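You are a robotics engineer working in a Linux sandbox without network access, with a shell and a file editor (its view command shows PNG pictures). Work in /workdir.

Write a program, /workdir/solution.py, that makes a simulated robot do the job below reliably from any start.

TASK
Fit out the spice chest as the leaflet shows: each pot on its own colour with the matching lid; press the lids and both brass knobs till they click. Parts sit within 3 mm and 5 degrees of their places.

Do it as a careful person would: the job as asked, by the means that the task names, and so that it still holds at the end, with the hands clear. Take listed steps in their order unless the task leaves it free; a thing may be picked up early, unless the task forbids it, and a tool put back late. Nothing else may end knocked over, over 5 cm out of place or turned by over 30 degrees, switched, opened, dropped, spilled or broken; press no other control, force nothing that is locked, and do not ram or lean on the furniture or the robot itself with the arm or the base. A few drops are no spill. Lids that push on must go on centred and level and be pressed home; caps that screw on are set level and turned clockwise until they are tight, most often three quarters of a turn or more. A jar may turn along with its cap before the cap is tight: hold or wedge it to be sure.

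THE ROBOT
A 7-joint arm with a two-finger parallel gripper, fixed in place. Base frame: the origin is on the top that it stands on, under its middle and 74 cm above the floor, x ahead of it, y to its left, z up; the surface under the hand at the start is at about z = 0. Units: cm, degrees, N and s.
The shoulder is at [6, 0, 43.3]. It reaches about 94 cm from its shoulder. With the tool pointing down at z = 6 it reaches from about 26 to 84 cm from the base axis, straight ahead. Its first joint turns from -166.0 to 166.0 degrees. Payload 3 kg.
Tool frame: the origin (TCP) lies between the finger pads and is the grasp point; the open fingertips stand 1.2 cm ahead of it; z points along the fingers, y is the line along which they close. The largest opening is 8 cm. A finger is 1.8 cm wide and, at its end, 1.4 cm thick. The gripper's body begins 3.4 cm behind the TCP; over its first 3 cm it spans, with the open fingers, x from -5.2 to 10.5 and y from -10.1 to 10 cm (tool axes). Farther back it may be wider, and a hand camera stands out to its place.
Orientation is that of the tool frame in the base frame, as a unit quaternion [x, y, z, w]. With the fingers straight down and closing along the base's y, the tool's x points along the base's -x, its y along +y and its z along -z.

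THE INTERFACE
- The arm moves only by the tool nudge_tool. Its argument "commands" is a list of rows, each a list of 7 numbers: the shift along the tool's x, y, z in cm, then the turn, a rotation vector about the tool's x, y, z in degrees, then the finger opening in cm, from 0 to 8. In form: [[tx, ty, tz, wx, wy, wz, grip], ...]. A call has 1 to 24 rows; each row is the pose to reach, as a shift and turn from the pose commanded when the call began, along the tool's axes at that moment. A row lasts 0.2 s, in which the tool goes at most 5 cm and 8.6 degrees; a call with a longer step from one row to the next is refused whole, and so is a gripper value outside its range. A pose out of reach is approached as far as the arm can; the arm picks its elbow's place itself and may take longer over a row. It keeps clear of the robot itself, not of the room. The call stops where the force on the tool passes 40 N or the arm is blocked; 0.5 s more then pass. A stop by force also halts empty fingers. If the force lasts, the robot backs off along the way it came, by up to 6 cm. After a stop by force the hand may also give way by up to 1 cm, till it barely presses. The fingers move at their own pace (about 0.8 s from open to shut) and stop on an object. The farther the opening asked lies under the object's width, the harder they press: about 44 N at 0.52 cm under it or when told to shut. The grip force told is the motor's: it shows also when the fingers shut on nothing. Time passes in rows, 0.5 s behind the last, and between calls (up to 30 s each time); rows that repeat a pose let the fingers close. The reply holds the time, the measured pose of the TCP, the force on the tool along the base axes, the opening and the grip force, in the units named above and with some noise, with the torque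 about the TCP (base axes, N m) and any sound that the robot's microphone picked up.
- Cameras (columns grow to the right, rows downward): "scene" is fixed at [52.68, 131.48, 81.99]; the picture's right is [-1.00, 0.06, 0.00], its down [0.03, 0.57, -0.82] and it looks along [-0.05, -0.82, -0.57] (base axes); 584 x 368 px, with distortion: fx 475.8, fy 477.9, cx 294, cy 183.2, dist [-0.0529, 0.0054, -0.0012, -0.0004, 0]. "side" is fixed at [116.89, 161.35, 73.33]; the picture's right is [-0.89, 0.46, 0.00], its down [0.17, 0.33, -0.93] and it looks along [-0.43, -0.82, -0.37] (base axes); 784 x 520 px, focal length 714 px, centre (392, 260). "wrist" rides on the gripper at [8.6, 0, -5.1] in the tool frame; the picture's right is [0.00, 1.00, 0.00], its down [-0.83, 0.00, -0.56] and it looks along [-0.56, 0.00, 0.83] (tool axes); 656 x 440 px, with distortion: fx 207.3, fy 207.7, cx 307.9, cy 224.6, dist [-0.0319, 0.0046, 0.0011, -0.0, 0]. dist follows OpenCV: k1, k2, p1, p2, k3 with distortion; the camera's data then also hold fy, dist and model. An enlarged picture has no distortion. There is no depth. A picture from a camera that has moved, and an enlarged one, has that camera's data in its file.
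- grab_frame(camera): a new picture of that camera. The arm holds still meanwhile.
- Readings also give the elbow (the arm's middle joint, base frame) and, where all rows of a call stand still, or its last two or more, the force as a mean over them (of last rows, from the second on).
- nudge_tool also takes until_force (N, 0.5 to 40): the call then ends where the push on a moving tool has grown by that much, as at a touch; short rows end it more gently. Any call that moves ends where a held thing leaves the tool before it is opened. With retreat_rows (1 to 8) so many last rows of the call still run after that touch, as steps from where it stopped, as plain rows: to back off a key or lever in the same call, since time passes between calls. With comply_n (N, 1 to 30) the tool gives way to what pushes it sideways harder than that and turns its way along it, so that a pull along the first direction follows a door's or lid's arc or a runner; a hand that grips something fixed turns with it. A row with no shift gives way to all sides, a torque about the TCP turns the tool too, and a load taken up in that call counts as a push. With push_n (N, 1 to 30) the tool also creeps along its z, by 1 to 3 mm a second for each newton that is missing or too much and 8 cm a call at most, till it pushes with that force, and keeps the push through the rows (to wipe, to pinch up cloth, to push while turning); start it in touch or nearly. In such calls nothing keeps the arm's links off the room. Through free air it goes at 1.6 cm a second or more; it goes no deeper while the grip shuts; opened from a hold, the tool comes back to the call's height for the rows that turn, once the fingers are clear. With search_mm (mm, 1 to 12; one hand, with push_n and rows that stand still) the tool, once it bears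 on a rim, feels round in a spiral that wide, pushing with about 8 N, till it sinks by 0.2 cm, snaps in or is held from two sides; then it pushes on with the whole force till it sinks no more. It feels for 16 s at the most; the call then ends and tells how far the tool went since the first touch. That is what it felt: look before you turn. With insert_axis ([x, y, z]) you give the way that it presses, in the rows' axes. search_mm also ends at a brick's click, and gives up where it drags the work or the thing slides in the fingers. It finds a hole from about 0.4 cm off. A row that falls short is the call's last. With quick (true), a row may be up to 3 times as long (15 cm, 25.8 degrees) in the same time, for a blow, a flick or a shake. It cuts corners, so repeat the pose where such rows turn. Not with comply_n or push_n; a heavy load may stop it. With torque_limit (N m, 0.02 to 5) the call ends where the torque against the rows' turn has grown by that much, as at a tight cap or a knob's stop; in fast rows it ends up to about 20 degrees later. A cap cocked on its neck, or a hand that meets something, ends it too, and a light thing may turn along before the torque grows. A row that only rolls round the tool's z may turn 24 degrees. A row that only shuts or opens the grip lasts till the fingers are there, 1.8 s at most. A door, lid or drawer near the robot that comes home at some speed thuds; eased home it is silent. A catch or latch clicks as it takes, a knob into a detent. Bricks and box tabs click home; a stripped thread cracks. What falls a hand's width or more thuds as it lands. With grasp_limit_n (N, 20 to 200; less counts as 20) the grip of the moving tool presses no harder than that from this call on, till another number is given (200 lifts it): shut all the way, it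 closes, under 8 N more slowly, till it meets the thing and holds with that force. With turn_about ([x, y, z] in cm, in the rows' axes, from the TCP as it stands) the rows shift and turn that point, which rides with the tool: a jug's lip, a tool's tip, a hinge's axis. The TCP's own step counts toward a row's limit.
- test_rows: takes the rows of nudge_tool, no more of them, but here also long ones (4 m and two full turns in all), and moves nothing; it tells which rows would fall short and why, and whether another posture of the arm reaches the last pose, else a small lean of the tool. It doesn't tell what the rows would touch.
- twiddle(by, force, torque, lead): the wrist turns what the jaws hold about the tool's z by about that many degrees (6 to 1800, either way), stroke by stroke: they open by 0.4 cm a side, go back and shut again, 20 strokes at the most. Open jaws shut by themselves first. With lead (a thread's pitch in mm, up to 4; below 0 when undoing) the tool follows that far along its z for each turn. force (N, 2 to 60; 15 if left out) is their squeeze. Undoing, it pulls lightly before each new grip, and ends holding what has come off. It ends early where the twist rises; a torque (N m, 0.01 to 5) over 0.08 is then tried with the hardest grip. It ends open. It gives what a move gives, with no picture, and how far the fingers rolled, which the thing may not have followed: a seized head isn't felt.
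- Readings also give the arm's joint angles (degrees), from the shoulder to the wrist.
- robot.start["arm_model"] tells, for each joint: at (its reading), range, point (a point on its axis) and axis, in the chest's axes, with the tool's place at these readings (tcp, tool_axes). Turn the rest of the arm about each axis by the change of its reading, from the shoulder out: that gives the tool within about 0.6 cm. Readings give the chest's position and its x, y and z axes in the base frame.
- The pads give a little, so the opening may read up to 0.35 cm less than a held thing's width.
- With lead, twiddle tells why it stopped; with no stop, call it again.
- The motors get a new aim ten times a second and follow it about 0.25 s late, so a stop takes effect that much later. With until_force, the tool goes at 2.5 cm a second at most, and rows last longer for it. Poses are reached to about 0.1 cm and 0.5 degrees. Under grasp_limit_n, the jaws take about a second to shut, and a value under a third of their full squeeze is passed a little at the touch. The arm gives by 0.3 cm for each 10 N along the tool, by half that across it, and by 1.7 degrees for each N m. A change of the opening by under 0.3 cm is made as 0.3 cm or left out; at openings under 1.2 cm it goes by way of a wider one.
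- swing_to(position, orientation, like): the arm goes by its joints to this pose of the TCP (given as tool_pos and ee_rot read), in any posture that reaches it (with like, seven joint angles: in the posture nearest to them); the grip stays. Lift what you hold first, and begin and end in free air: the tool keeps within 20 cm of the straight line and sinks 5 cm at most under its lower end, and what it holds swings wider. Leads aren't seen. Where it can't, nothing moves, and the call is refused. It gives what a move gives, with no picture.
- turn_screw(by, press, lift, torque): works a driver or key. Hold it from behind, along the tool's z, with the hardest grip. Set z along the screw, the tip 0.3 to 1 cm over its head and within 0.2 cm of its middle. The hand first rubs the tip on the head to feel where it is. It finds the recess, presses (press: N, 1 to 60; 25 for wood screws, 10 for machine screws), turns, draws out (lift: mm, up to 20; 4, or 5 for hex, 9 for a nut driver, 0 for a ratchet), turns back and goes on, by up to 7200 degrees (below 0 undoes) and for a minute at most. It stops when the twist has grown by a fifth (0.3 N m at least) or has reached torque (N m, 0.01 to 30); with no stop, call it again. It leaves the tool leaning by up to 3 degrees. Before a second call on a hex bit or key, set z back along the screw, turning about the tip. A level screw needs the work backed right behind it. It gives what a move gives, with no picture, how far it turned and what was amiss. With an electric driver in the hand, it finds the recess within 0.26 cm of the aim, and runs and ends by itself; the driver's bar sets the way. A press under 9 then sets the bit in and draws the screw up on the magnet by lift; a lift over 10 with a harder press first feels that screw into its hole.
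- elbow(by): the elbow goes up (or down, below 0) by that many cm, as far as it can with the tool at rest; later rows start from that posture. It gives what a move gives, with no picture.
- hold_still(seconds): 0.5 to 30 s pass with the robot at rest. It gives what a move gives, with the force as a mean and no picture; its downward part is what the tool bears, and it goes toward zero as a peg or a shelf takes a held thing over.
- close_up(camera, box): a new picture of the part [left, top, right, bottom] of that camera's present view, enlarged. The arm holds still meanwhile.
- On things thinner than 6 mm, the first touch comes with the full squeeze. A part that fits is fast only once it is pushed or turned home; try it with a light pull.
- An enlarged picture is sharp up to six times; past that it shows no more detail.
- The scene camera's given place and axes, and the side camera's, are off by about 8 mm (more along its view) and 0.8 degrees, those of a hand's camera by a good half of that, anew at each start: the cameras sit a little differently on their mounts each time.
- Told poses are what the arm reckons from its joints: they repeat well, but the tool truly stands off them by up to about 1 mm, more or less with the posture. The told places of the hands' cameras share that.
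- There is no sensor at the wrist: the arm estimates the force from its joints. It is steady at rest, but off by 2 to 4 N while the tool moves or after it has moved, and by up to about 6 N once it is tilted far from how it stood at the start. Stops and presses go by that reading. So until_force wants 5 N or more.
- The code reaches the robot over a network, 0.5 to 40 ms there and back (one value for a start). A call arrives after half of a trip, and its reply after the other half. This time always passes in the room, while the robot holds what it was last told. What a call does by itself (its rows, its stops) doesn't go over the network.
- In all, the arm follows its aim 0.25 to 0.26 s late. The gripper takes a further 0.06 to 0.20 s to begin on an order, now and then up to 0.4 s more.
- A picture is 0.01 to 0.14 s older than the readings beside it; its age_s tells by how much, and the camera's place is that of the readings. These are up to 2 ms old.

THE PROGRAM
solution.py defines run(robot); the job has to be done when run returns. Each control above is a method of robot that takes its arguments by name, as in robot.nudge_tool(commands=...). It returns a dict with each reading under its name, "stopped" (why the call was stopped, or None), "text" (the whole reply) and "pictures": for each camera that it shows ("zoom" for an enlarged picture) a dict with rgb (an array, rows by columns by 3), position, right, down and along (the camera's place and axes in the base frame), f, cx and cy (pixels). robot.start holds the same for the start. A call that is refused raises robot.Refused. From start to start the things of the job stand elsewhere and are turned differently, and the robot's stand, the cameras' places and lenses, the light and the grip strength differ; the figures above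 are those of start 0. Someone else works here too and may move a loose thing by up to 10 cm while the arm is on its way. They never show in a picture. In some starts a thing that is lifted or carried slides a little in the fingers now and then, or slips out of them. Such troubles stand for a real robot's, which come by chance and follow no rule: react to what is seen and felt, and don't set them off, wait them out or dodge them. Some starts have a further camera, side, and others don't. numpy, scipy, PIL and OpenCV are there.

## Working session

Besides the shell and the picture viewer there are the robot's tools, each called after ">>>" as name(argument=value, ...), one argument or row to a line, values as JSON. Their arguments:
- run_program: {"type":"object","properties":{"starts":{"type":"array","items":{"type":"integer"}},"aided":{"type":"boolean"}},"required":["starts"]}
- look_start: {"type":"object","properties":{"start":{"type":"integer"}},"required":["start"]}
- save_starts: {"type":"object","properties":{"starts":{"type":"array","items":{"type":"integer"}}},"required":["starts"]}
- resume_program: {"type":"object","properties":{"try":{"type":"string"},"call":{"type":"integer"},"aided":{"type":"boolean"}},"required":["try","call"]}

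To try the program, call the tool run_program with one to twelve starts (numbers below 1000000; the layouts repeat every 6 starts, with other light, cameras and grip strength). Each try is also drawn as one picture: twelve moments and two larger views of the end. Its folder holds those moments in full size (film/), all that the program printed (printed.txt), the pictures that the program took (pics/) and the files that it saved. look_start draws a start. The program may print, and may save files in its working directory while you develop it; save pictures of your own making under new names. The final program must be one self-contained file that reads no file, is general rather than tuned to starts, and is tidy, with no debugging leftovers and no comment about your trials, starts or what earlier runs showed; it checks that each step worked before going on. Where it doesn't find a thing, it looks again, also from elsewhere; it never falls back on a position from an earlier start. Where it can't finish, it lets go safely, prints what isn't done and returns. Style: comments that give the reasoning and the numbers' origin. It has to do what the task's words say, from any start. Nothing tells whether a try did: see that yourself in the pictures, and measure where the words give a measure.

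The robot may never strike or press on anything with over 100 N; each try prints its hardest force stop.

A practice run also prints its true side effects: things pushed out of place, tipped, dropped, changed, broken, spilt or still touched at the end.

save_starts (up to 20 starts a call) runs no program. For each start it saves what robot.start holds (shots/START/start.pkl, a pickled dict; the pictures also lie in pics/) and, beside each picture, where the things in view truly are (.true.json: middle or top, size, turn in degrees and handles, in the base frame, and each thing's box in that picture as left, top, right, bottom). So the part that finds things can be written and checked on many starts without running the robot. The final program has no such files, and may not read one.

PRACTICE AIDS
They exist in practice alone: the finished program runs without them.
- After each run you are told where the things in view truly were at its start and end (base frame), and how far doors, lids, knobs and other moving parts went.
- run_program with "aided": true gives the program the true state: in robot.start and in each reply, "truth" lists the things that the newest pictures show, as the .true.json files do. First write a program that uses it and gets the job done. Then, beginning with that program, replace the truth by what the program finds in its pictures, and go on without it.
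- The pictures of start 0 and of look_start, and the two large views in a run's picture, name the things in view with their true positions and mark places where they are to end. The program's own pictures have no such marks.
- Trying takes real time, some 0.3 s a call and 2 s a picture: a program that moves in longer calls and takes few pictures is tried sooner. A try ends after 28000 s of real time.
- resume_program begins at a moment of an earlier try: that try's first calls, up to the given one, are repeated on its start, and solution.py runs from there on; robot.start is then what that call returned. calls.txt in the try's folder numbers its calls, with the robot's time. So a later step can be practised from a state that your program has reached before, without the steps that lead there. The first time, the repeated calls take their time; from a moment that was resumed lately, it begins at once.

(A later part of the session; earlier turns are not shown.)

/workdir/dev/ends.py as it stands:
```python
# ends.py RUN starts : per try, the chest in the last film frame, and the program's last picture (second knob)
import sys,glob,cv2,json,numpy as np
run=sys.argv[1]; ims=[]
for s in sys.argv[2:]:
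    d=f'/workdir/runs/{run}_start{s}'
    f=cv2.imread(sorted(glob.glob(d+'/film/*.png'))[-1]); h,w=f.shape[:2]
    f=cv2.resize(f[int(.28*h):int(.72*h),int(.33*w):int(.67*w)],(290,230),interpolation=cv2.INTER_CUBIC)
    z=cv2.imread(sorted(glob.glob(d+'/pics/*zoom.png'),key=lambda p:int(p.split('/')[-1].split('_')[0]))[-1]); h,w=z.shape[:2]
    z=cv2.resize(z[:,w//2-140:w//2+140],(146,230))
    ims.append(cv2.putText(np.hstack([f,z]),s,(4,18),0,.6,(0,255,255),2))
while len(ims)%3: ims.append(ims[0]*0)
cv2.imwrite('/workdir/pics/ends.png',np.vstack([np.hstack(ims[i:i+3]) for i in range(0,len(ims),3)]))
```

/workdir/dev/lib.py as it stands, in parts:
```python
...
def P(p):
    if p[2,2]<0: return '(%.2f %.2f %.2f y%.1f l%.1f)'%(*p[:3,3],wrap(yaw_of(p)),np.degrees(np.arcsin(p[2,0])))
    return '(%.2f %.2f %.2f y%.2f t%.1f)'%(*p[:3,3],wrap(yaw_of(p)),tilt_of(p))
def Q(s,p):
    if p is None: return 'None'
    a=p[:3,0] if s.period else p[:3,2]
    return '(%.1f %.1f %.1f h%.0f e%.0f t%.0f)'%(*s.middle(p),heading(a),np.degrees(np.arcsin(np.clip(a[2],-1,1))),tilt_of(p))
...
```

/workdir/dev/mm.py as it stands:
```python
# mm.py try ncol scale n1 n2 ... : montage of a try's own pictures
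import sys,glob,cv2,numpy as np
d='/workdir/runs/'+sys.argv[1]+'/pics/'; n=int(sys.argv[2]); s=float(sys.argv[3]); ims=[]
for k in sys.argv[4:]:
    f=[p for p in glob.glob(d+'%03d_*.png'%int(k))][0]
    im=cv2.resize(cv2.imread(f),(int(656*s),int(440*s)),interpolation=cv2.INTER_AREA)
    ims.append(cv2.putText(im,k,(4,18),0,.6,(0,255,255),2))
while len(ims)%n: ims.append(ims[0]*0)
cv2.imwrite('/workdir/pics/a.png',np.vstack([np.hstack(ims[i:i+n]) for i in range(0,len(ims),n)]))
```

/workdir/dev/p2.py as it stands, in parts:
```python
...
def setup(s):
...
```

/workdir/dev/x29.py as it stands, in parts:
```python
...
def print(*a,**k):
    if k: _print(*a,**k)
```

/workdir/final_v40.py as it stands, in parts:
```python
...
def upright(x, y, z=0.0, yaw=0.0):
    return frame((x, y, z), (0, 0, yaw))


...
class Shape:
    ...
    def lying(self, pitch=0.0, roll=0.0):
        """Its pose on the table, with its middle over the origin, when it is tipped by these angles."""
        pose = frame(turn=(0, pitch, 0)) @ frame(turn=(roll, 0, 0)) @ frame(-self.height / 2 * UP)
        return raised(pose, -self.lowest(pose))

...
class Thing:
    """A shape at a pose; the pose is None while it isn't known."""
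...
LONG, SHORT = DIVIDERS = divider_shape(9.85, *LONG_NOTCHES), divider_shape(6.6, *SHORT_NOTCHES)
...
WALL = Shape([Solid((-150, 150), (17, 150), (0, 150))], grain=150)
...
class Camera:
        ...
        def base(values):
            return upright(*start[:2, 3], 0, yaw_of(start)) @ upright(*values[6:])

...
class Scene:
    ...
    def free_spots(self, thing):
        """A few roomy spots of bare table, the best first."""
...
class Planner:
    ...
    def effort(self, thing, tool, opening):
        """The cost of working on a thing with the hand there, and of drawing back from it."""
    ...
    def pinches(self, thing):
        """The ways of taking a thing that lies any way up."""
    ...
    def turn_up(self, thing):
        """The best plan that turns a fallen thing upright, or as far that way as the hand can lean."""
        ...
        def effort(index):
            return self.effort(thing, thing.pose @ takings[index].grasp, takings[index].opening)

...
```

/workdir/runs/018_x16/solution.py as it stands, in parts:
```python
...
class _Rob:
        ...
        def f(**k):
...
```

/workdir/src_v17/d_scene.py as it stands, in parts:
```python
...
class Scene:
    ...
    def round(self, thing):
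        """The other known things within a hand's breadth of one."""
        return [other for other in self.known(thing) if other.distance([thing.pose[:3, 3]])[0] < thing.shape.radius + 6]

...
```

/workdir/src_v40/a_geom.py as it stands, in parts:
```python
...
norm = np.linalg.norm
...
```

>>> run_program(
  starts=[87,88,89,90,91,92,93,94,95,96,97,98],
)

```text
start 87: the program ran to its end; ended at 1058 s after 681 calls; force stops 0; side effects: none; picture: runs/048_start87/film.png
truly, at the start (base frame, cm): teak chest base middle [48.1, 20.8, 3.0], turned -139.0 degrees; long divider middle [41.9, -13.7, 2.1], turned -136.0 degrees; short divider middle [36.3, -7.9, 2.1], turned -136.0 degrees; short divider middle [39.1, -10.8, 2.1], turned -136.0 degrees; brown spice pot middle [82.6, 31.8, 2.5], turned -140.0 degrees; red spice pot middle [70.9, 38.0, 2.5], turned -140.0 degrees; yellow spice pot middle [47.2, 38.0, 2.5], turned -134.0 degrees; green spice pot middle [61.4, 37.5, 2.5], turned -125.0 degrees; black spice pot middle [56.8, 49.2, 2.5], turned -113.0 degrees; chest cover middle [65.3, 7.7, 3.9], turned -133.0 degrees; white spice pot middle [72.2, 54.4, 2.5], turned -159.0 degrees; red pot lid middle [20.4, -1.9, 1.1], turned -111.0 degrees; brown pot lid middle [30.8, 11.2, 1.1], turned -125.0 degrees; white pot lid middle [33.6, 0.0, 1.1], turned -136.0 degrees; green pot lid middle [27.2, 21.6, 1.1], turned -156.0 degrees; black pot lid middle [38.7, 4.4, 1.1], turned -135.0 degrees
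truly, at the end (base frame, cm): teak chest base middle [48.2, 20.8, 3.0], turned -139.0 degrees; long divider middle [48.1, 20.8, 3.6], turned -139.0 degrees; short divider middle [50.6, 22.9, 3.6], turned -48.0 degrees; short divider middle [45.8, 18.6, 3.6], turned -49.0 degrees; brown spice pot middle [45.5, 14.2, 4.5], turned 52.0 degrees; red spice pot middle [55.3, 22.8, 4.5], turned -174.0 degrees; yellow spice pot middle [50.4, 18.5, 4.5], turned 179.0 degrees; green spice pot middle [46.1, 23.3, 4.5], turned -129.0 degrees; black spice pot middle [41.0, 19.0, 4.5], turned -72.0 degrees; chest cover middle [48.2, 20.8, 8.1], turned -139.0 degrees; white spice pot middle [50.9, 27.7, 4.5], turned 63.0 degrees; red pot lid middle [55.3, 22.8, 7.5], turned -70.0 degrees; brown pot lid middle [45.5, 14.2, 7.5], turned -143.0 degrees; white pot lid middle [50.9, 27.7, 7.5], turned -95.0 degrees; green pot lid middle [46.1, 23.3, 7.5], turned -144.0 degrees; black pot lid middle [41.0, 19.0, 7.5], turned -153.0 degrees
The spice chest is fitted out.

start 88: the program ran to its end; ended at 1015 s after 661 calls; force stops 0; side effects: none; picture: runs/048_start88/film.png
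truly, at the start (base frame, cm): teak chest base middle [48.8, 20.3, 3.0], turned -135.0 degrees; long divider middle [42.1, -13.3, 2.1], turned -145.0 degrees; short divider middle [37.5, -6.7, 2.1], turned -145.0 degrees; short divider middle [39.8, -10.0, 2.1], turned -145.0 degrees; brown spice pot middle [77.8, 45.0, 2.5], turned -119.0 degrees; red spice pot middle [73.4, 36.2, 2.5], turned -104.0 degrees; yellow spice pot middle [53.2, 41.7, 2.5], turned -144.0 degrees; green spice pot middle [59.4, 37.9, 2.5], turned -135.0 degrees; black spice pot middle [67.0, 41.4, 2.5], turned -138.0 degrees; chest cover middle [63.3, 10.5, 3.9], turned -139.0 degrees; white spice pot middle [64.1, 50.7, 2.5], turned -134.0 degrees; red pot lid middle [18.6, 14.1, 1.1], turned -167.0 degrees; brown pot lid middle [35.6, 26.7, 1.1], turned -168.0 degrees; white pot lid middle [32.6, 0.2, 1.1], turned -131.0 degrees; green pot lid middle [24.9, 3.1, 1.1], turned -113.0 degrees; black pot lid middle [39.3, 4.2, 1.1], turned -132.0 degrees
truly, at the end (base frame, cm): teak chest base middle [48.8, 20.3, 3.0], turned -135.0 degrees; long divider middle [48.7, 20.3, 3.6], turned -135.0 degrees; short divider middle [51.0, 22.6, 3.6], turned -45.0 degrees; short divider middle [46.4, 18.0, 3.6], turned -45.0 degrees; brown spice pot middle [46.4, 13.5, 4.5], turned 61.0 degrees; red spice pot middle [55.7, 22.8, 4.5], turned -135.0 degrees; yellow spice pot middle [51.2, 18.0, 4.5], turned 156.0 degrees; green spice pot middle [46.5, 22.7, 4.5], turned -120.0 degrees; black spice pot middle [41.7, 18.1, 4.5], turned -78.0 degrees; chest cover middle [48.8, 20.3, 8.1], turned -135.0 degrees; white spice pot middle [51.1, 27.3, 4.5], turned -134.0 degrees; red pot lid middle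 [55.7, 22.8, 7.5], turned -167.0 degrees; brown pot lid middle [46.4, 13.5, 7.5], turned -78.0 degrees; white pot lid middle [51.1, 27.3, 7.5], turned -86.0 degrees; green pot lid middle [46.5, 22.7, 7.5], turned -83.0 degrees; black pot lid middle [41.7, 18.1, 7.5], turned -146.0 degrees
The spice chest is fitted out.

start 89: the program ran to its end; ended at 1209 s after 869 calls; force stops 0; side effects: none; picture: runs/048_start89/film.png
truly, at the start (base frame, cm): teak chest base middle [50.2, -18.6, 3.0], turned 172.0 degrees; long divider middle [21.8, -40.3, 2.1], turned -176.0 degrees; short divider middle [21.2, -32.4, 2.1], turned -176.0 degrees; short divider middle [21.5, -36.3, 2.1], turned -176.0 degrees; brown spice pot middle [82.3, -26.1, 2.5], turned 176.0 degrees; red spice pot middle [76.1, -35.4, 2.5], turned -160.0 degrees; yellow spice pot middle [69.5, -8.9, 2.5], turned -171.0 degrees; green spice pot middle [72.5, -24.1, 2.5], turned 179.0 degrees; black spice pot middle [78.5, -11.7, 2.5], turned -160.0 degrees; chest cover middle [54.4, -38.8, 3.9], turned 171.0 degrees; white spice pot middle [86.9, -5.5, 2.5], turned -176.0 degrees; red pot lid middle [23.1, -7.7, 1.1], turned -169.0 degrees; brown pot lid middle [38.4, -3.2, 1.1], turned -143.0 degrees; white pot lid middle [22.6, -25.3, 1.1], turned -164.0 degrees; green pot lid middle [22.9, -15.9, 1.1], turned 164.0 degrees; black pot lid middle [29.8, -22.9, 1.1], turned 180.0 degrees
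truly, at the end (base frame, cm): teak chest base middle [50.2, -18.7, 3.0], turned 172.0 degrees; long divider middle [50.1, -18.7, 3.6], turned 172.0 degrees; short divider middle [47.0, -18.2, 3.6], turned -97.0 degrees; short divider middle [53.3, -19.1, 3.6], turned -97.0 degrees; brown spice pot middle [43.3, -21.0, 4.5], turned 26.0 degrees; red spice pot middle [56.2, -22.8, 4.5], turned 179.0 degrees; yellow spice pot middle [49.9, -21.9, 4.5], turned 158.0 degrees; green spice pot middle [50.7, -15.4, 4.5], turned -158.0 degrees; black spice pot middle [44.3, -14.5, 4.5], turned -107.0 degrees; chest cover middle [50.1, -18.7, 8.1], turned 172.0 degrees; white spice pot middle [57.1, -16.3, 4.5], turned 71.0 degrees; red pot lid middle [56.2, -22.8, 7.5], turned -177.0 degrees; brown pot lid middle [43.3, -21.0, 7.5], turned -150.0 degrees; white pot lid middle [57.1, -16.3, 7.5], turned -112.0 degrees; green pot lid middle [50.7, -15.4, 7.5], turned -154.0 degrees; black pot lid middle [44.3, -14.5, 7.5], turned 169.0 degrees
second short divider: it has slid in the fingers
brown pot: it slipped out of the fingers
cover: it slipped out of the fingers
The spice chest is fitted out.

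start 90: the program ran to its end; ended at 1115 s after 746 calls; force stops 0; side effects: none; picture: runs/048_start90/film.png
truly, at the start (base frame, cm): teak chest base middle [50.6, 21.3, 3.0], turned -138.0 degrees; long divider middle [49.3, -14.1, 2.1], turned -144.0 degrees; short divider middle [44.7, -7.6, 2.1], turned -144.0 degrees; short divider middle [47.0, -10.9, 2.1], turned -144.0 degrees; brown spice pot middle [83.3, 31.0, 2.5], turned -164.0 degrees; red spice pot middle [76.9, 23.7, 2.5], turned -171.0 degrees; yellow spice pot middle [59.3, 40.9, 2.5], turned -132.0 degrees; green spice pot middle [68.7, 30.7, 2.5], turned -132.0 degrees; black spice pot middle [67.2, 43.1, 2.5], turned -133.0 degrees; chest cover middle [63.6, 7.5, 3.9], turned -134.0 degrees; white spice pot middle [57.6, 54.1, 2.5], turned -165.0 degrees; red pot lid middle [21.1, 0.1, 1.1], turned -111.0 degrees; brown pot lid middle [29.5, 23.9, 1.1], turned -163.0 degrees; white pot lid middle [30.0, -2.5, 1.1], turned -136.0 degrees; green pot lid middle [26.7, 6.8, 1.1], turned -140.0 degrees; black pot lid middle [37.3, 5.7, 1.1], turned -169.0 degrees
truly, at the end (base frame, cm): teak chest base middle [50.6, 21.3, 3.0], turned -138.0 degrees; long divider middle [50.6, 21.3, 3.6], turned -138.0 degrees; short divider middle [53.0, 23.5, 3.6], turned -48.0 degrees; short divider middle [48.1, 19.1, 3.6], turned -48.0 degrees; brown spice pot middle [47.9, 14.5, 4.5], turned 28.0 degrees; red spice pot middle [57.7, 23.2, 4.5], turned 170.0 degrees; yellow spice pot middle [52.9, 19.0, 4.5], turned -150.0 degrees; green spice pot middle [48.4, 23.7, 4.5], turned -104.0 degrees; black spice pot middle [43.5, 19.3, 4.5], turned -91.0 degrees; chest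 cover middle [50.7, 21.2, 8.1], turned -138.0 degrees; white spice pot middle [53.3, 28.2, 4.5], turned -168.0 degrees; red pot lid middle [57.7, 23.2, 7.5], turned -84.0 degrees; brown pot lid middle [47.9, 14.5, 7.5], turned -166.0 degrees; white pot lid middle [53.3, 28.2, 7.5], turned -94.0 degrees; green pot lid middle [48.4, 23.7, 7.5], turned -113.0 degrees; black pot lid middle [43.5, 19.3, 7.5], turned -158.0 degrees
yellow pot: things aren't as they were last seen
The spice chest is fitted out.

start 91: the program ran to its end; ended at 933 s after 630 calls; force stops 0; side effects: none; picture: runs/048_start91/film.png
truly, at the start (base frame, cm): teak chest base middle [40.4, -20.5, 3.0], turned -179.0 degrees; long divider middle [21.1, -41.3, 2.1], turned -178.0 degrees; short divider middle [20.7, -33.3, 2.1], turned -178.0 degrees; short divider middle [20.9, -37.3, 2.1], turned -178.0 degrees; brown spice pot middle [78.9, -31.6, 2.5], turned -164.0 degrees; red spice pot middle [69.9, -31.3, 2.5], turned -166.0 degrees; yellow spice pot middle [56.0, -3.0, 2.5], turned -161.0 degrees; green spice pot middle [60.8, -16.1, 2.5], turned 178.0 degrees; black spice pot middle [68.7, -9.9, 2.5], turned -179.0 degrees; chest cover middle [50.7, -38.2, 3.9], turned 180.0 degrees; white spice pot middle [79.6, -15.2, 2.5], turned 153.0 degrees; red pot lid middle [17.1, -6.3, 1.1], turned -171.0 degrees; brown pot lid middle [28.5, -5.9, 1.1], turned 174.0 degrees; white pot lid middle [10.6, -27.4, 1.1], turned -167.0 degrees; green pot lid middle [17.7, -14.6, 1.1], turned -143.0 degrees; black pot lid middle [20.8, -23.9, 1.1], turned -174.0 degrees
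truly, at the end (base frame, cm): teak chest base middle [40.4, -20.5, 3.0], turned -179.0 degrees; long divider middle [40.5, -20.5, 3.6], turned -179.0 degrees; short divider middle [43.7, -20.4, 3.6], turned -89.0 degrees; short divider middle [37.2, -20.6, 3.6], turned 91.0 degrees; brown spice pot middle [34.0, -23.9, 4.5], turned 17.0 degrees; red spice pot middle [47.1, -23.6, 4.5], turned -180.0 degrees; yellow spice pot middle [40.7, -23.7, 4.5], turned 155.0 degrees; green spice pot middle [40.5, -17.3, 4.5], turned -166.0 degrees; black spice pot middle [33.9, -17.4, 4.5], turned 123.0 degrees; chest cover middle [40.4, -20.5, 8.1], turned -179.0 degrees; white spice pot middle [47.0, -17.1, 4.5], turned 169.0 degrees; red pot lid middle [47.1, -23.6, 7.5], turned 161.0 degrees; brown pot lid middle [34.0, -23.9, 7.5], turned 160.0 degrees; white pot lid middle [47.0, -17.1, 7.5], turned -107.0 degrees; green pot lid middle [40.5, -17.3, 7.5], turned -112.0 degrees; black pot lid middle [33.9, -17.4, 7.5], turned -98.0 degrees
The spice chest is fitted out.

start 92: the program ran to its end; ended at 1028 s after 679 calls; force stops 0; side effects: none; picture: runs/048_start92/film.png
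truly, at the start (base frame, cm): teak chest base middle [49.7, 20.6, 3.0], turned -141.0 degrees; long divider middle [42.4, -12.4, 2.1], turned -148.0 degrees; short divider middle [38.2, -5.6, 2.1], turned -148.0 degrees; short divider middle [40.3, -9.0, 2.1], turned -148.0 degrees; brown spice pot middle [79.6, 41.7, 2.5], turned -165.0 degrees; red spice pot middle [76.7, 25.5, 2.5], turned -120.0 degrees; yellow spice pot middle [60.1, 39.8, 2.5], turned -133.0 degrees; green spice pot middle [64.1, 33.2, 2.5], turned -148.0 degrees; black spice pot middle [53.0, 47.9, 2.5], turned -105.0 degrees; chest cover middle [64.9, 7.9, 3.9], turned -137.0 degrees; white spice pot middle [61.2, 54.8, 2.5], turned -130.0 degrees; red pot lid middle [19.4, 0.3, 1.1], turned -148.0 degrees; brown pot lid middle [31.9, 26.0, 1.1], turned -164.0 degrees; white pot lid middle [33.4, -0.2, 1.1], turned -124.0 degrees; green pot lid middle [20.1, 11.2, 1.1], turned -170.0 degrees; black pot lid middle [36.9, 6.3, 1.1], turned -131.0 degrees
truly, at the end (base frame, cm): teak chest base middle [49.7, 20.6, 3.0], turned -141.0 degrees; long divider middle [49.7, 20.6, 3.6], turned -141.0 degrees; short divider middle [52.2, 22.6, 3.6], turned -51.0 degrees; short divider middle [47.2, 18.6, 3.6], turned -51.0 degrees; brown spice pot middle [46.8, 14.0, 4.5], turned 9.0 degrees; red spice pot middle [56.9, 22.2, 4.5], turned -141.0 degrees; yellow spice pot middle [51.8, 18.0, 4.5], turned 176.0 degrees; green spice pot middle [47.7, 23.2, 4.5], turned -139.0 degrees; black spice pot middle [42.5, 19.1, 4.5], turned -66.0 degrees; chest cover middle [49.7, 20.6, 8.1], turned -141.0 degrees; white spice pot middle [52.6, 27.3, 4.5], turned -136.0 degrees; red pot lid middle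 [56.9, 22.2, 7.5], turned -124.0 degrees; brown pot lid middle [46.8, 14.0, 7.5], turned 177.0 degrees; white pot lid middle [52.6, 27.3, 7.5], turned -85.0 degrees; green pot lid middle [47.7, 23.2, 7.5], turned -161.0 degrees; black pot lid middle [42.5, 19.1, 7.5], turned -138.0 degrees
brown lid: things aren't as they were last seen
The spice chest is fitted out.

start 93: the program ran to its end; ended at 1231 s after 800 calls; force stops 0; side effects: none; picture: runs/048_start93/film.png
truly, at the start (base frame, cm): teak chest base middle [48.2, 20.8, 3.0], turned -139.0 degrees; long divider middle [41.9, -13.7, 2.1], turned -136.0 degrees; short divider middle [36.3, -8.0, 2.1], turned -136.0 degrees; short divider middle [39.1, -10.8, 2.1], turned -136.0 degrees; brown spice pot middle [82.6, 31.7, 2.5], turned -140.0 degrees; red spice pot middle [70.9, 38.0, 2.5], turned -140.0 degrees; yellow spice pot middle [47.2, 37.9, 2.5], turned -134.0 degrees; green spice pot middle [61.4, 37.4, 2.5], turned -125.0 degrees; black spice pot middle [56.8, 49.2, 2.5], turned -113.0 degrees; chest cover middle [65.3, 7.7, 3.9], turned -133.0 degrees; white spice pot middle [72.2, 54.3, 2.5], turned -159.0 degrees; red pot lid middle [20.4, -2.0, 1.1], turned -111.0 degrees; brown pot lid middle [30.8, 11.2, 1.1], turned -125.0 degrees; white pot lid middle [33.6, 0.0, 1.1], turned -136.0 degrees; green pot lid middle [27.2, 21.6, 1.1], turned -156.0 degrees; black pot lid middle [38.7, 4.4, 1.1], turned -135.0 degrees
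truly, at the end (base frame, cm): teak chest base middle [48.2, 20.8, 3.0], turned -139.0 degrees; long divider middle [48.2, 20.8, 3.6], turned -138.0 degrees; short divider middle [50.6, 23.0, 3.6], turned -48.0 degrees; short divider middle [45.8, 18.7, 3.6], turned -49.0 degrees; brown spice pot middle [45.5, 14.2, 4.5], turned 51.0 degrees; red spice pot middle [55.2, 22.8, 4.5], turned -177.0 degrees; yellow spice pot middle [50.4, 18.5, 4.5], turned -161.0 degrees; green spice pot middle [46.0, 23.2, 4.5], turned -129.0 degrees; black spice pot middle [41.2, 19.1, 4.5], turned -72.0 degrees; chest cover middle [48.2, 20.8, 8.1], turned -139.0 degrees; white spice pot middle [50.9, 27.5, 4.5], turned 62.0 degrees; red pot lid middle [55.2, 22.8, 7.5], turned -74.0 degrees; brown pot lid middle [45.5, 14.2, 7.5], turned -143.0 degrees; white pot lid middle [50.9, 27.5, 7.5], turned -95.0 degrees; green pot lid middle [46.0, 23.2, 7.5], turned -145.0 degrees; black pot lid middle [41.2, 19.1, 7.5], turned -154.0 degrees
yellow pot: it slipped out of the fingers
cover: it slipped out of the fingers
The spice chest is fitted out.

start 94: the program ran to its end; ended at 1127 s after 747 calls; force stops 0; side effects: none; picture: runs/048_start94/film.png
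truly, at the start (base frame, cm): teak chest base middle [48.8, 20.3, 3.0], turned -135.0 degrees; long divider middle [42.1, -13.3, 2.1], turned -145.0 degrees; short divider middle [37.5, -6.7, 2.1], turned -145.0 degrees; short divider middle [39.8, -10.0, 2.1], turned -145.0 degrees; brown spice pot middle [77.8, 45.1, 2.5], turned -119.0 degrees; red spice pot middle [73.4, 36.3, 2.5], turned -104.0 degrees; yellow spice pot middle [53.1, 41.7, 2.5], turned -144.0 degrees; green spice pot middle [59.4, 38.0, 2.5], turned -135.0 degrees; black spice pot middle [67.0, 41.4, 2.5], turned -138.0 degrees; chest cover middle [63.3, 10.5, 3.9], turned -139.0 degrees; white spice pot middle [64.1, 50.7, 2.5], turned -133.0 degrees; red pot lid middle [18.6, 14.1, 1.1], turned -167.0 degrees; brown pot lid middle [35.6, 26.8, 1.1], turned -168.0 degrees; white pot lid middle [32.6, 0.2, 1.1], turned -130.0 degrees; green pot lid middle [24.9, 3.2, 1.1], turned -113.0 degrees; black pot lid middle [39.3, 4.2, 1.1], turned -132.0 degrees
truly, at the end (base frame, cm): teak chest base middle [48.8, 20.3, 3.0], turned -135.0 degrees; long divider middle [48.8, 20.4, 3.6], turned -135.0 degrees; short divider middle [51.1, 22.6, 3.6], turned -45.0 degrees; short divider middle [46.5, 18.1, 3.6], turned -45.0 degrees; brown spice pot middle [46.5, 13.6, 4.5], turned 61.0 degrees; red spice pot middle [55.9, 22.7, 4.5], turned -134.0 degrees; yellow spice pot middle [51.1, 18.1, 4.5], turned 156.0 degrees; green spice pot middle [46.5, 22.7, 4.5], turned -120.0 degrees; black spice pot middle [41.9, 18.2, 4.5], turned -101.0 degrees; chest cover middle [48.8, 20.4, 8.1], turned -135.0 degrees; white spice pot middle [51.2, 27.4, 4.5], turned -133.0 degrees; red pot lid middle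 [55.9, 22.7, 7.5], turned -166.0 degrees; brown pot lid middle [46.5, 13.6, 7.5], turned -78.0 degrees; white pot lid middle [51.2, 27.4, 7.5], turned -84.0 degrees; green pot lid middle [46.5, 22.7, 7.5], turned -80.0 degrees; black pot lid middle [41.9, 18.2, 7.5], turned -131.0 degrees
black pot: it slipped out of the fingers
white pot: it slipped out of the fingers
The spice chest is fitted out.

start 95: the program ran to its end; ended at 995 s after 675 calls; force stops 0; side effects: none; picture: runs/048_start95/film.png
truly, at the start (base frame, cm): teak chest base middle [50.2, -18.6, 3.0], turned 172.0 degrees; long divider middle [21.8, -40.3, 2.1], turned -176.0 degrees; short divider middle [21.2, -32.4, 2.1], turned -176.0 degrees; short divider middle [21.5, -36.3, 2.1], turned -176.0 degrees; brown spice pot middle [82.3, -26.1, 2.5], turned 176.0 degrees; red spice pot middle [76.1, -35.4, 2.5], turned -160.0 degrees; yellow spice pot middle [69.5, -8.9, 2.5], turned -171.0 degrees; green spice pot middle [72.5, -24.1, 2.5], turned 179.0 degrees; black spice pot middle [78.5, -11.7, 2.5], turned -160.0 degrees; chest cover middle [54.4, -38.8, 3.9], turned 171.0 degrees; white spice pot middle [86.9, -5.5, 2.5], turned -176.0 degrees; red pot lid middle [23.1, -7.7, 1.1], turned -169.0 degrees; brown pot lid middle [38.4, -3.2, 1.1], turned -143.0 degrees; white pot lid middle [22.6, -25.3, 1.1], turned -164.0 degrees; green pot lid middle [22.9, -15.9, 1.1], turned 164.0 degrees; black pot lid middle [29.8, -22.9, 1.1], turned 180.0 degrees
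truly, at the end (base frame, cm): teak chest base middle [50.2, -18.6, 3.0], turned 172.0 degrees; long divider middle [50.2, -18.6, 3.6], turned 172.0 degrees; short divider middle [47.0, -18.2, 3.6], turned -98.0 degrees; short divider middle [53.4, -19.1, 3.6], turned -98.0 degrees; brown spice pot middle [43.4, -21.0, 4.5], turned 19.0 degrees; red spice pot middle [56.3, -22.7, 4.5], turned 177.0 degrees; yellow spice pot middle [49.9, -21.8, 4.5], turned 151.0 degrees; green spice pot middle [50.8, -15.4, 4.5], turned -158.0 degrees; black spice pot middle [44.3, -14.5, 4.5], turned -108.0 degrees; chest cover middle [50.1, -18.6, 8.1], turned 172.0 degrees; white spice pot middle [57.1, -16.3, 4.5], turned 71.0 degrees; red pot lid middle [56.3, -22.7, 7.5], turned -177.0 degrees; brown pot lid middle [43.4, -21.0, 7.5], turned -151.0 degrees; white pot lid middle [57.1, -16.3, 7.5], turned -112.0 degrees; green pot lid middle [50.8, -15.4, 7.5], turned -158.0 degrees; black pot lid middle [44.3, -14.5, 7.5], turned 172.0 degrees
The spice chest is fitted out.

start 96: the program ran to its end; ended at 941 s after 651 calls; force stops 0; side effects: none; picture: runs/048_start96/film.png
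truly, at the start (base frame, cm): teak chest base middle [50.6, 21.3, 3.0], turned -138.0 degrees; long divider middle [49.3, -14.1, 2.1], turned -144.0 degrees; short divider middle [44.7, -7.6, 2.1], turned -144.0 degrees; short divider middle [47.0, -10.9, 2.1], turned -144.0 degrees; brown spice pot middle [83.3, 31.0, 2.5], turned -164.0 degrees; red spice pot middle [76.9, 23.7, 2.5], turned -171.0 degrees; yellow spice pot middle [59.3, 40.9, 2.5], turned -132.0 degrees; green spice pot middle [68.7, 30.7, 2.5], turned -132.0 degrees; black spice pot middle [67.2, 43.1, 2.5], turned -133.0 degrees; chest cover middle [63.6, 7.5, 3.9], turned -134.0 degrees; white spice pot middle [57.6, 54.1, 2.5], turned -165.0 degrees; red pot lid middle [21.1, 0.1, 1.1], turned -111.0 degrees; brown pot lid middle [29.5, 23.9, 1.1], turned -163.0 degrees; white pot lid middle [30.0, -2.5, 1.1], turned -136.0 degrees; green pot lid middle [26.7, 6.8, 1.1], turned -140.0 degrees; black pot lid middle [37.3, 5.7, 1.1], turned -169.0 degrees
truly, at the end (base frame, cm): teak chest base middle [50.6, 21.3, 3.0], turned -138.0 degrees; long divider middle [50.6, 21.3, 3.6], turned -138.0 degrees; short divider middle [53.0, 23.5, 3.6], turned -48.0 degrees; short divider middle [48.2, 19.1, 3.6], turned -48.0 degrees; brown spice pot middle [48.0, 14.5, 4.5], turned 32.0 degrees; red spice pot middle [57.7, 23.3, 4.5], turned 171.0 degrees; yellow spice pot middle [52.9, 19.0, 4.5], turned 165.0 degrees; green spice pot middle [48.5, 23.7, 4.5], turned -104.0 degrees; black spice pot middle [43.6, 19.2, 4.5], turned -91.0 degrees; chest cover middle [50.6, 21.4, 8.1], turned -138.0 degrees; white spice pot middle [53.2, 28.1, 4.5], turned -168.0 degrees; red pot lid middle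 [57.7, 23.3, 7.5], turned -81.0 degrees; brown pot lid middle [48.0, 14.5, 7.5], turned -167.0 degrees; white pot lid middle [53.2, 28.1, 7.5], turned -98.0 degrees; green pot lid middle [48.5, 23.7, 7.5], turned -112.0 degrees; black pot lid middle [43.6, 19.2, 7.5], turned -161.0 degrees
yellow pot: things aren't as they were last seen
The spice chest is fitted out.

start 97: the program ran to its end; ended at 466 s after 305 calls; force stops 0; side effects: none; picture: runs/048_start97/film.png
truly, at the start (base frame, cm): teak chest base middle [40.4, -20.5, 3.0], turned -179.0 degrees; long divider middle [21.1, -41.3, 2.1], turned -178.0 degrees; short divider middle [20.7, -33.3, 2.1], turned -178.0 degrees; short divider middle [20.9, -37.3, 2.1], turned -178.0 degrees; brown spice pot middle [78.9, -31.6, 2.5], turned -164.0 degrees; red spice pot middle [69.9, -31.3, 2.5], turned -166.0 degrees; yellow spice pot middle [56.0, -3.0, 2.5], turned -161.0 degrees; green spice pot middle [60.8, -16.1, 2.5], turned 178.0 degrees; black spice pot middle [68.7, -9.9, 2.5], turned -179.0 degrees; chest cover middle [50.7, -38.2, 3.9], turned 180.0 degrees; white spice pot middle [79.6, -15.2, 2.5], turned 153.0 degrees; red pot lid middle [17.1, -6.3, 1.1], turned -171.0 degrees; brown pot lid middle [28.5, -5.9, 1.1], turned 174.0 degrees; white pot lid middle [10.6, -27.4, 1.1], turned -167.0 degrees; green pot lid middle [17.7, -14.6, 1.1], turned -143.0 degrees; black pot lid middle [20.8, -23.9, 1.1], turned -174.0 degrees
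truly, at the end (base frame, cm): teak chest base middle [40.4, -20.5, 3.0], turned -179.0 degrees; long divider middle [40.4, -20.5, 3.6], turned 1.0 degrees; short divider middle [20.9, -30.5, 0.5], turned -177.0 degrees; short divider middle [7.5, -50.0, 1.6], turned 180.0 degrees; brown spice pot middle [78.9, -31.6, 2.5], turned -164.0 degrees; red spice pot middle [69.9, -31.3, 2.5], turned -166.0 degrees; yellow spice pot middle [56.0, -3.0, 2.5], turned -161.0 degrees; green spice pot middle [60.8, -16.1, 2.5], turned 178.0 degrees; black spice pot middle [68.7, -9.9, 2.5], turned -179.0 degrees; chest cover middle [50.7, -38.2, 3.9], turned 180.0 degrees; white spice pot middle [79.6, -15.2, 2.5], turned 153.0 degrees; red pot lid middle [17.1, -6.3, 1.1], turned -171.0 degrees; brown pot lid middle [28.5, -5.9, 1.1], turned 174.0 degrees; white pot lid middle [2.4, -41.2, 1.1], turned 178.0 degrees; green pot lid middle [17.7, -14.6, 1.1], turned -143.0 degrees; black pot lid middle [41.3, -1.5, 1.1], turned -84.0 degrees
first short divider: it slipped out of the fingers
first short divider: it has slid in the fingers
first short divider: there is no room for the hand
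first short divider: there is no room for the hand
first short divider: there is no room for the hand
first short divider: there is no room for the hand
first short divider: there is no room for the hand
first short divider: there is no room for the hand
first short divider: there is no room for the hand
Not done: first short divider, second short divider, brown pot, yellow pot, red pot, black pot, green pot, white pot, brown lid, yellow lid, red lid, black lid, green lid, white lid, cover, first knob, second knob

start 98: the program ran to its end; ended at 1354 s after 893 calls; force stops 0; side effects: none; picture: runs/048_start98/film.png
truly, at the start (base frame, cm): teak chest base middle [49.7, 20.6, 3.0], turned -141.0 degrees; long divider middle [42.4, -12.4, 2.1], turned -148.0 degrees; short divider middle [38.2, -5.6, 2.1], turned -148.0 degrees; short divider middle [40.3, -9.0, 2.1], turned -148.0 degrees; brown spice pot middle [79.6, 41.7, 2.5], turned -165.0 degrees; red spice pot middle [76.7, 25.5, 2.5], turned -120.0 degrees; yellow spice pot middle [60.1, 39.8, 2.5], turned -133.0 degrees; green spice pot middle [64.1, 33.3, 2.5], turned -148.0 degrees; black spice pot middle [53.0, 47.9, 2.5], turned -105.0 degrees; chest cover middle [64.9, 7.9, 3.9], turned -137.0 degrees; white spice pot middle [61.2, 54.8, 2.5], turned -130.0 degrees; red pot lid middle [19.4, 0.3, 1.1], turned -148.0 degrees; brown pot lid middle [31.9, 26.0, 1.1], turned -164.0 degrees; white pot lid middle [33.4, -0.2, 1.1], turned -124.0 degrees; green pot lid middle [20.1, 11.2, 1.1], turned -170.0 degrees; black pot lid middle [36.9, 6.3, 1.1], turned -131.0 degrees
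truly, at the end (base frame, cm): teak chest base middle [49.7, 20.6, 3.0], turned -141.0 degrees; long divider middle [49.7, 20.6, 3.6], turned -141.0 degrees; short divider middle [52.3, 22.7, 3.6], turned -51.0 degrees; short divider middle [47.2, 18.6, 3.6], turned -51.0 degrees; brown spice pot middle [46.7, 14.0, 4.5], turned 10.0 degrees; red spice pot middle [56.8, 22.3, 4.5], turned -140.0 degrees; yellow spice pot middle [51.8, 18.2, 4.5], turned 176.0 degrees; green spice pot middle [47.7, 23.2, 4.5], turned -139.0 degrees; black spice pot middle [42.5, 19.1, 4.5], turned -66.0 degrees; chest cover middle [49.7, 20.6, 8.1], turned -141.0 degrees; white spice pot middle [52.7, 27.2, 4.5], turned -87.0 degrees; red pot lid middle [56.8, 22.3, 7.5], turned -124.0 degrees; brown pot lid middle [46.7, 14.0, 7.5], turned -80.0 degrees; white pot lid middle [52.7, 27.2, 7.5], turned -70.0 degrees; green pot lid middle [47.7, 23.2, 7.5], turned -150.0 degrees; black pot lid middle [42.5, 19.1, 7.5], turned -138.0 degrees
second short divider: it slipped out of the fingers
white pot: it slipped out of the fingers
green lid: it slipped out of the fingers
first knob: it slipped out of the fingers
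first knob: it slipped out of the fingers
The spice chest is fitted out.
```

```bash
cd /workdir; python3 dev/ends.py 048 87 88 89 90 91 92 93 94 95 96 97 98; cat > /tmp/m.py <<'EOF'
import numpy as np
# base xy, yaw, then brown red yellow green black white
D={87:(48.2,20.8,-139,45.5,14.2,55.3,22.8,50.4,18.5,46.1,23.3,41.0,19.0,50.9,27.7),
88:(48.8,20.3,-135,46.4,13.5,55.7,22.8,51.2,18.0,46.5,22.7,41.7,18.1,51.1,27.3),
89:(50.2,-18.7,172,43.3,-21.0,56.2,-22.8,49.9,-21.9,50.7,-15.4,44.3,-14.5,57.1,-16.3),
90:(50.6,21.3,-138,47.9,14.5,57.7,23.2,52.9,19.0,48.4,23.7,43.5,19.3,53.3,28.2),
91:(40.4,-20.5,-179,34.0,-23.9,47.1,-23.6,40.7,-23.7,40.5,-17.3,33.9,-17.4,47.0,-17.1),
92:(49.7,20.6,-141,46.8,14.0,56.9,22.2,51.8,18.0,47.7,23.2,42.5,19.1,52.6,27.3),
93:(48.2,20.8,-139,45.5,14.2,55.2,22.8,50.4,18.5,46.0,23.2,41.2,19.1,50.9,27.5),
94:(48.8,20.3,-135,46.5,13.6,55.9,22.7,51.1,18.1,46.5,22.7,41.9,18.2,51.2,27.4),
95:(50.2,-18.6,172,43.4,-21.0,56.3,-22.7,49.9,-21.8,50.8,-15.4,44.3,-14.5,57.1,-16.3),
96:(50.6,21.3,-138,48.0,14.5,57.7,23.3,52.9,19.0,48.5,23.7,43.6,19.2,53.2,28.1),
98:(49.7,20.6,-141,46.7,14.0,56.8,22.3,51.8,18.2,47.7,23.2,42.5,19.1,52.7,27.2)}
S=np.array([(-1,-1),(1,-1),(0,-1),(0,1),(-1,1),(1,1)])*(6.5,3.25)
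for k,v in D.items():
    a=np.radians(v[2]+180); R=np.array([[np.cos(a),-np.sin(a)],[np.sin(a),np.cos(a)]])
    print(k,np.round(10*np.linalg.norm(np.reshape(v[3:],(6,2))-v[:2]-S@R.T,axis=1),1))
EOF
python3 /tmp/m.py
```

```text
87 [1.4 2.  1.7 0.6 1.6 2. ]
88 [1.4 2.  1.  1.  2.3 1.1]
89 [0.2 0.3 1.5 0.9 1.1 0.9]
90 [0.6 1.  1.7 0.3 1.2 1.4]
91 [0.6 1.5 2.5 1.6 0.7 1.6]
92 [1.1 1.1 0.9 0.9 1.2 1.4]
93 [1.4 1.9 1.7 0.9 1.2 0.8]
94 [1.9 2.3 1.  1.  2.  2.3]
95 [1.2 1.2 1.5 1.5 0.9 0.2]
96 [0.7 1.2 1.7 0.8 1.7 0.7]
98 [0.2 1.4 1.4 0.9 1.2 0.2]
```

View /workdir/pics/ends.png

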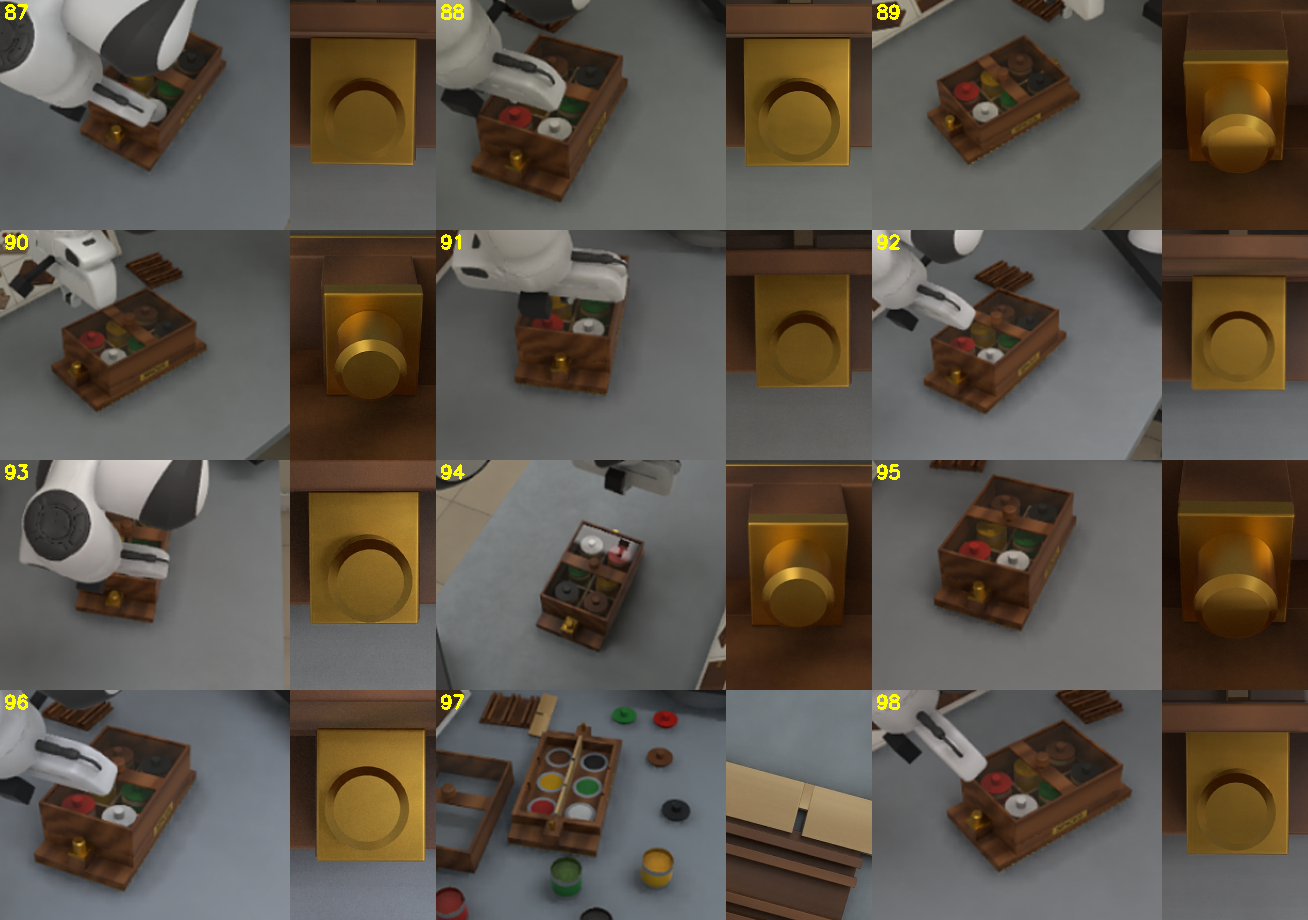

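View /workdir/runs/048_start97/film.png

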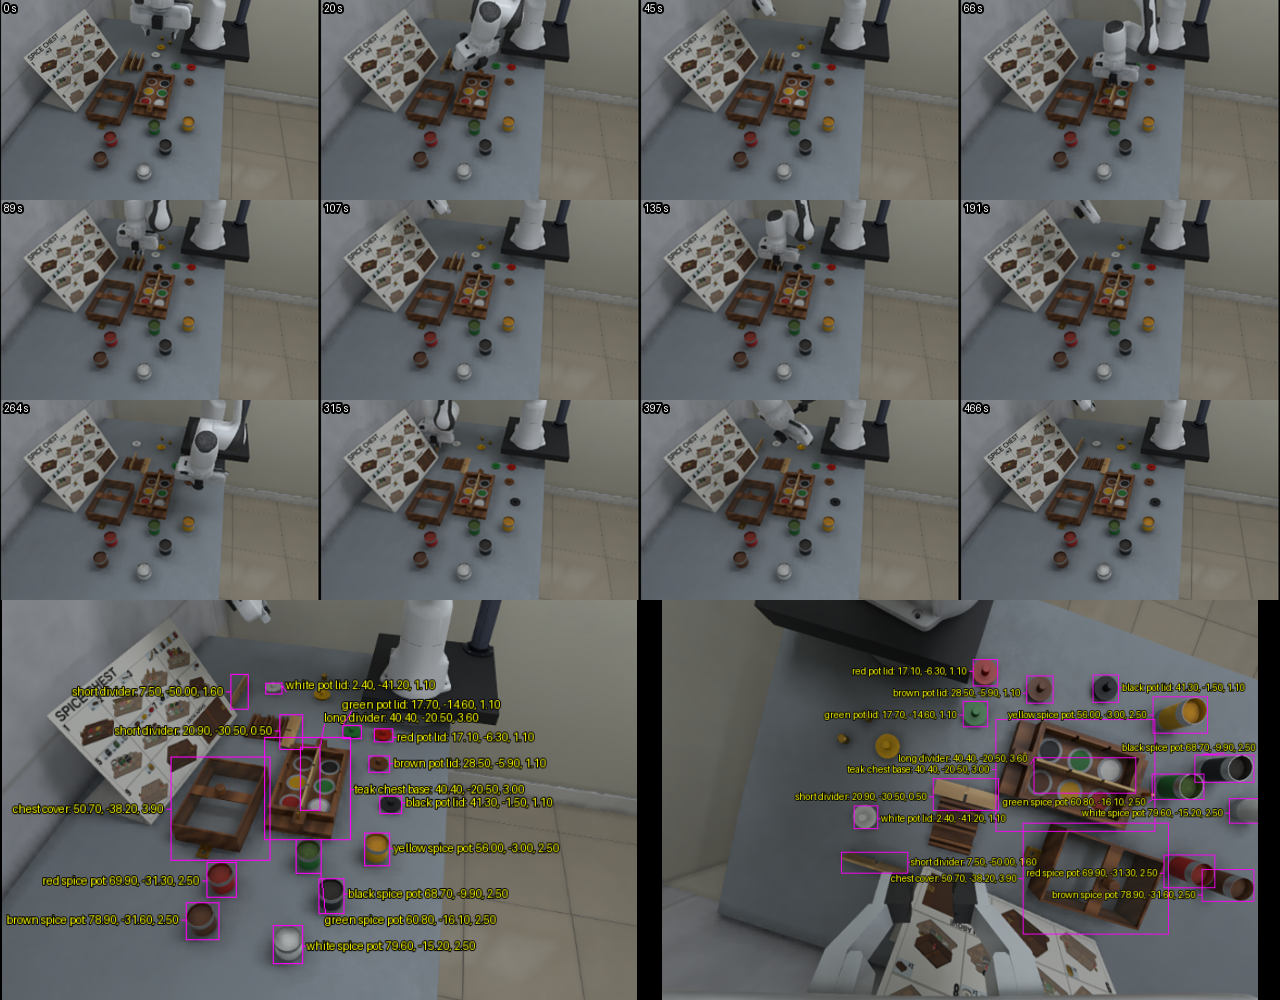

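```bash
cd /workdir
cd dev; cat > q6.py <<'EOF'
from lib import *
import lib
from p2 import setup
lib.log=lambda *a:0
L=1
job,S=setup(L); A=S.arm
st=pickle.load(open([f for f in sorted(glob.glob('/workdir/runs/0[234]*_start*/state*.pkl')) if int(f.split('start')[1].split('/')[0])%6==L][-1],'rb'))
S.leaflet.pose=[t[2] for t in st['things'] if t[1]=='LEAFLET'][0]; S.wall=Thing(WALL,S.leaflet.pose); S.things.append(S.wall); S.table=st['table']
S.dividers[0].pose=S.base.pose@upright(0,0,2); S.dividers[2].pose=upright(7.5,-50,0,0); S.lids['white'].pose=upright(2.4,-41.2); S.lids['black'].pose=upright(41.3,-1.5)
S.lids['yellow'].pose=upright(9,-21); S.knobs[0].pose=upright(0,-22)
d=S.dividers[1]
for roll in (-90,-80,-70,100):
    d.pose=upright(20.9,-30.5,0,3)@SHORT.lying(0,roll); t=time.time()
    pin=list(job.planner.pinches(d)); ok=[p for p in pin if np.isfinite(job.planner.effort(d,d.pose@p.grasp,p.opening))]
    p=job.planner.turn_up(d)
    print(roll,len(pin),len(ok),sorted({round(p.grasp[0,3]) for p in ok}),p.cost,p.seat is not None and (P(d.pose@p.grasp),Q(SHORT,p.seat)),'%.0fs'%(time.time()-t))
print([P(s) for s in S.free_spots(d)])
EOF
python3 q6.py; cd ..; L=$(ls runs/048_start97/pics | grep png | sort -n | awk -F_ '{print $1}' | tail -8 | tr '\n' ' '); python3 dev/mm.py 048_start97 4 0.48 $L
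```

```text
-90 270 10 [-6] 89.90101904744473 ('(14.94 -30.81 1.45 y-177.0 l-6.0)', '(-3.6 -30.9 0.3 h90 e0 t90)') 10s
-80 44 3 [-6] 97.02995767919191 ('(14.91 -30.80 1.55 y-177.0 l-0.0)', '(-3.6 -30.9 0.3 h120 e0 t90)') 5s
-70 140 7 [-6] 93.43093134986272 ('(14.94 -30.85 1.88 y-177.0 l-6.0)', '(-3.6 -30.9 0.3 h-150 e0 t90)') 7s
100 44 3 [-6] 103.95280841696835 ('(14.91 -30.80 1.55 y-177.0 l0.0)', '(-3.6 -30.9 0.3 h60 e0 t90)') 5s
['(-3.60 -30.89 0.00 y0.00 t0.0)', '(48.40 -6.64 0.00 y0.00 t0.0)', '(31.40 -36.09 0.00 y0.00 t0.0)', '(10.40 -41.28 0.00 y0.00 t0.0)', '(7.40 -32.62 0.00 y0.00 t0.0)']
```

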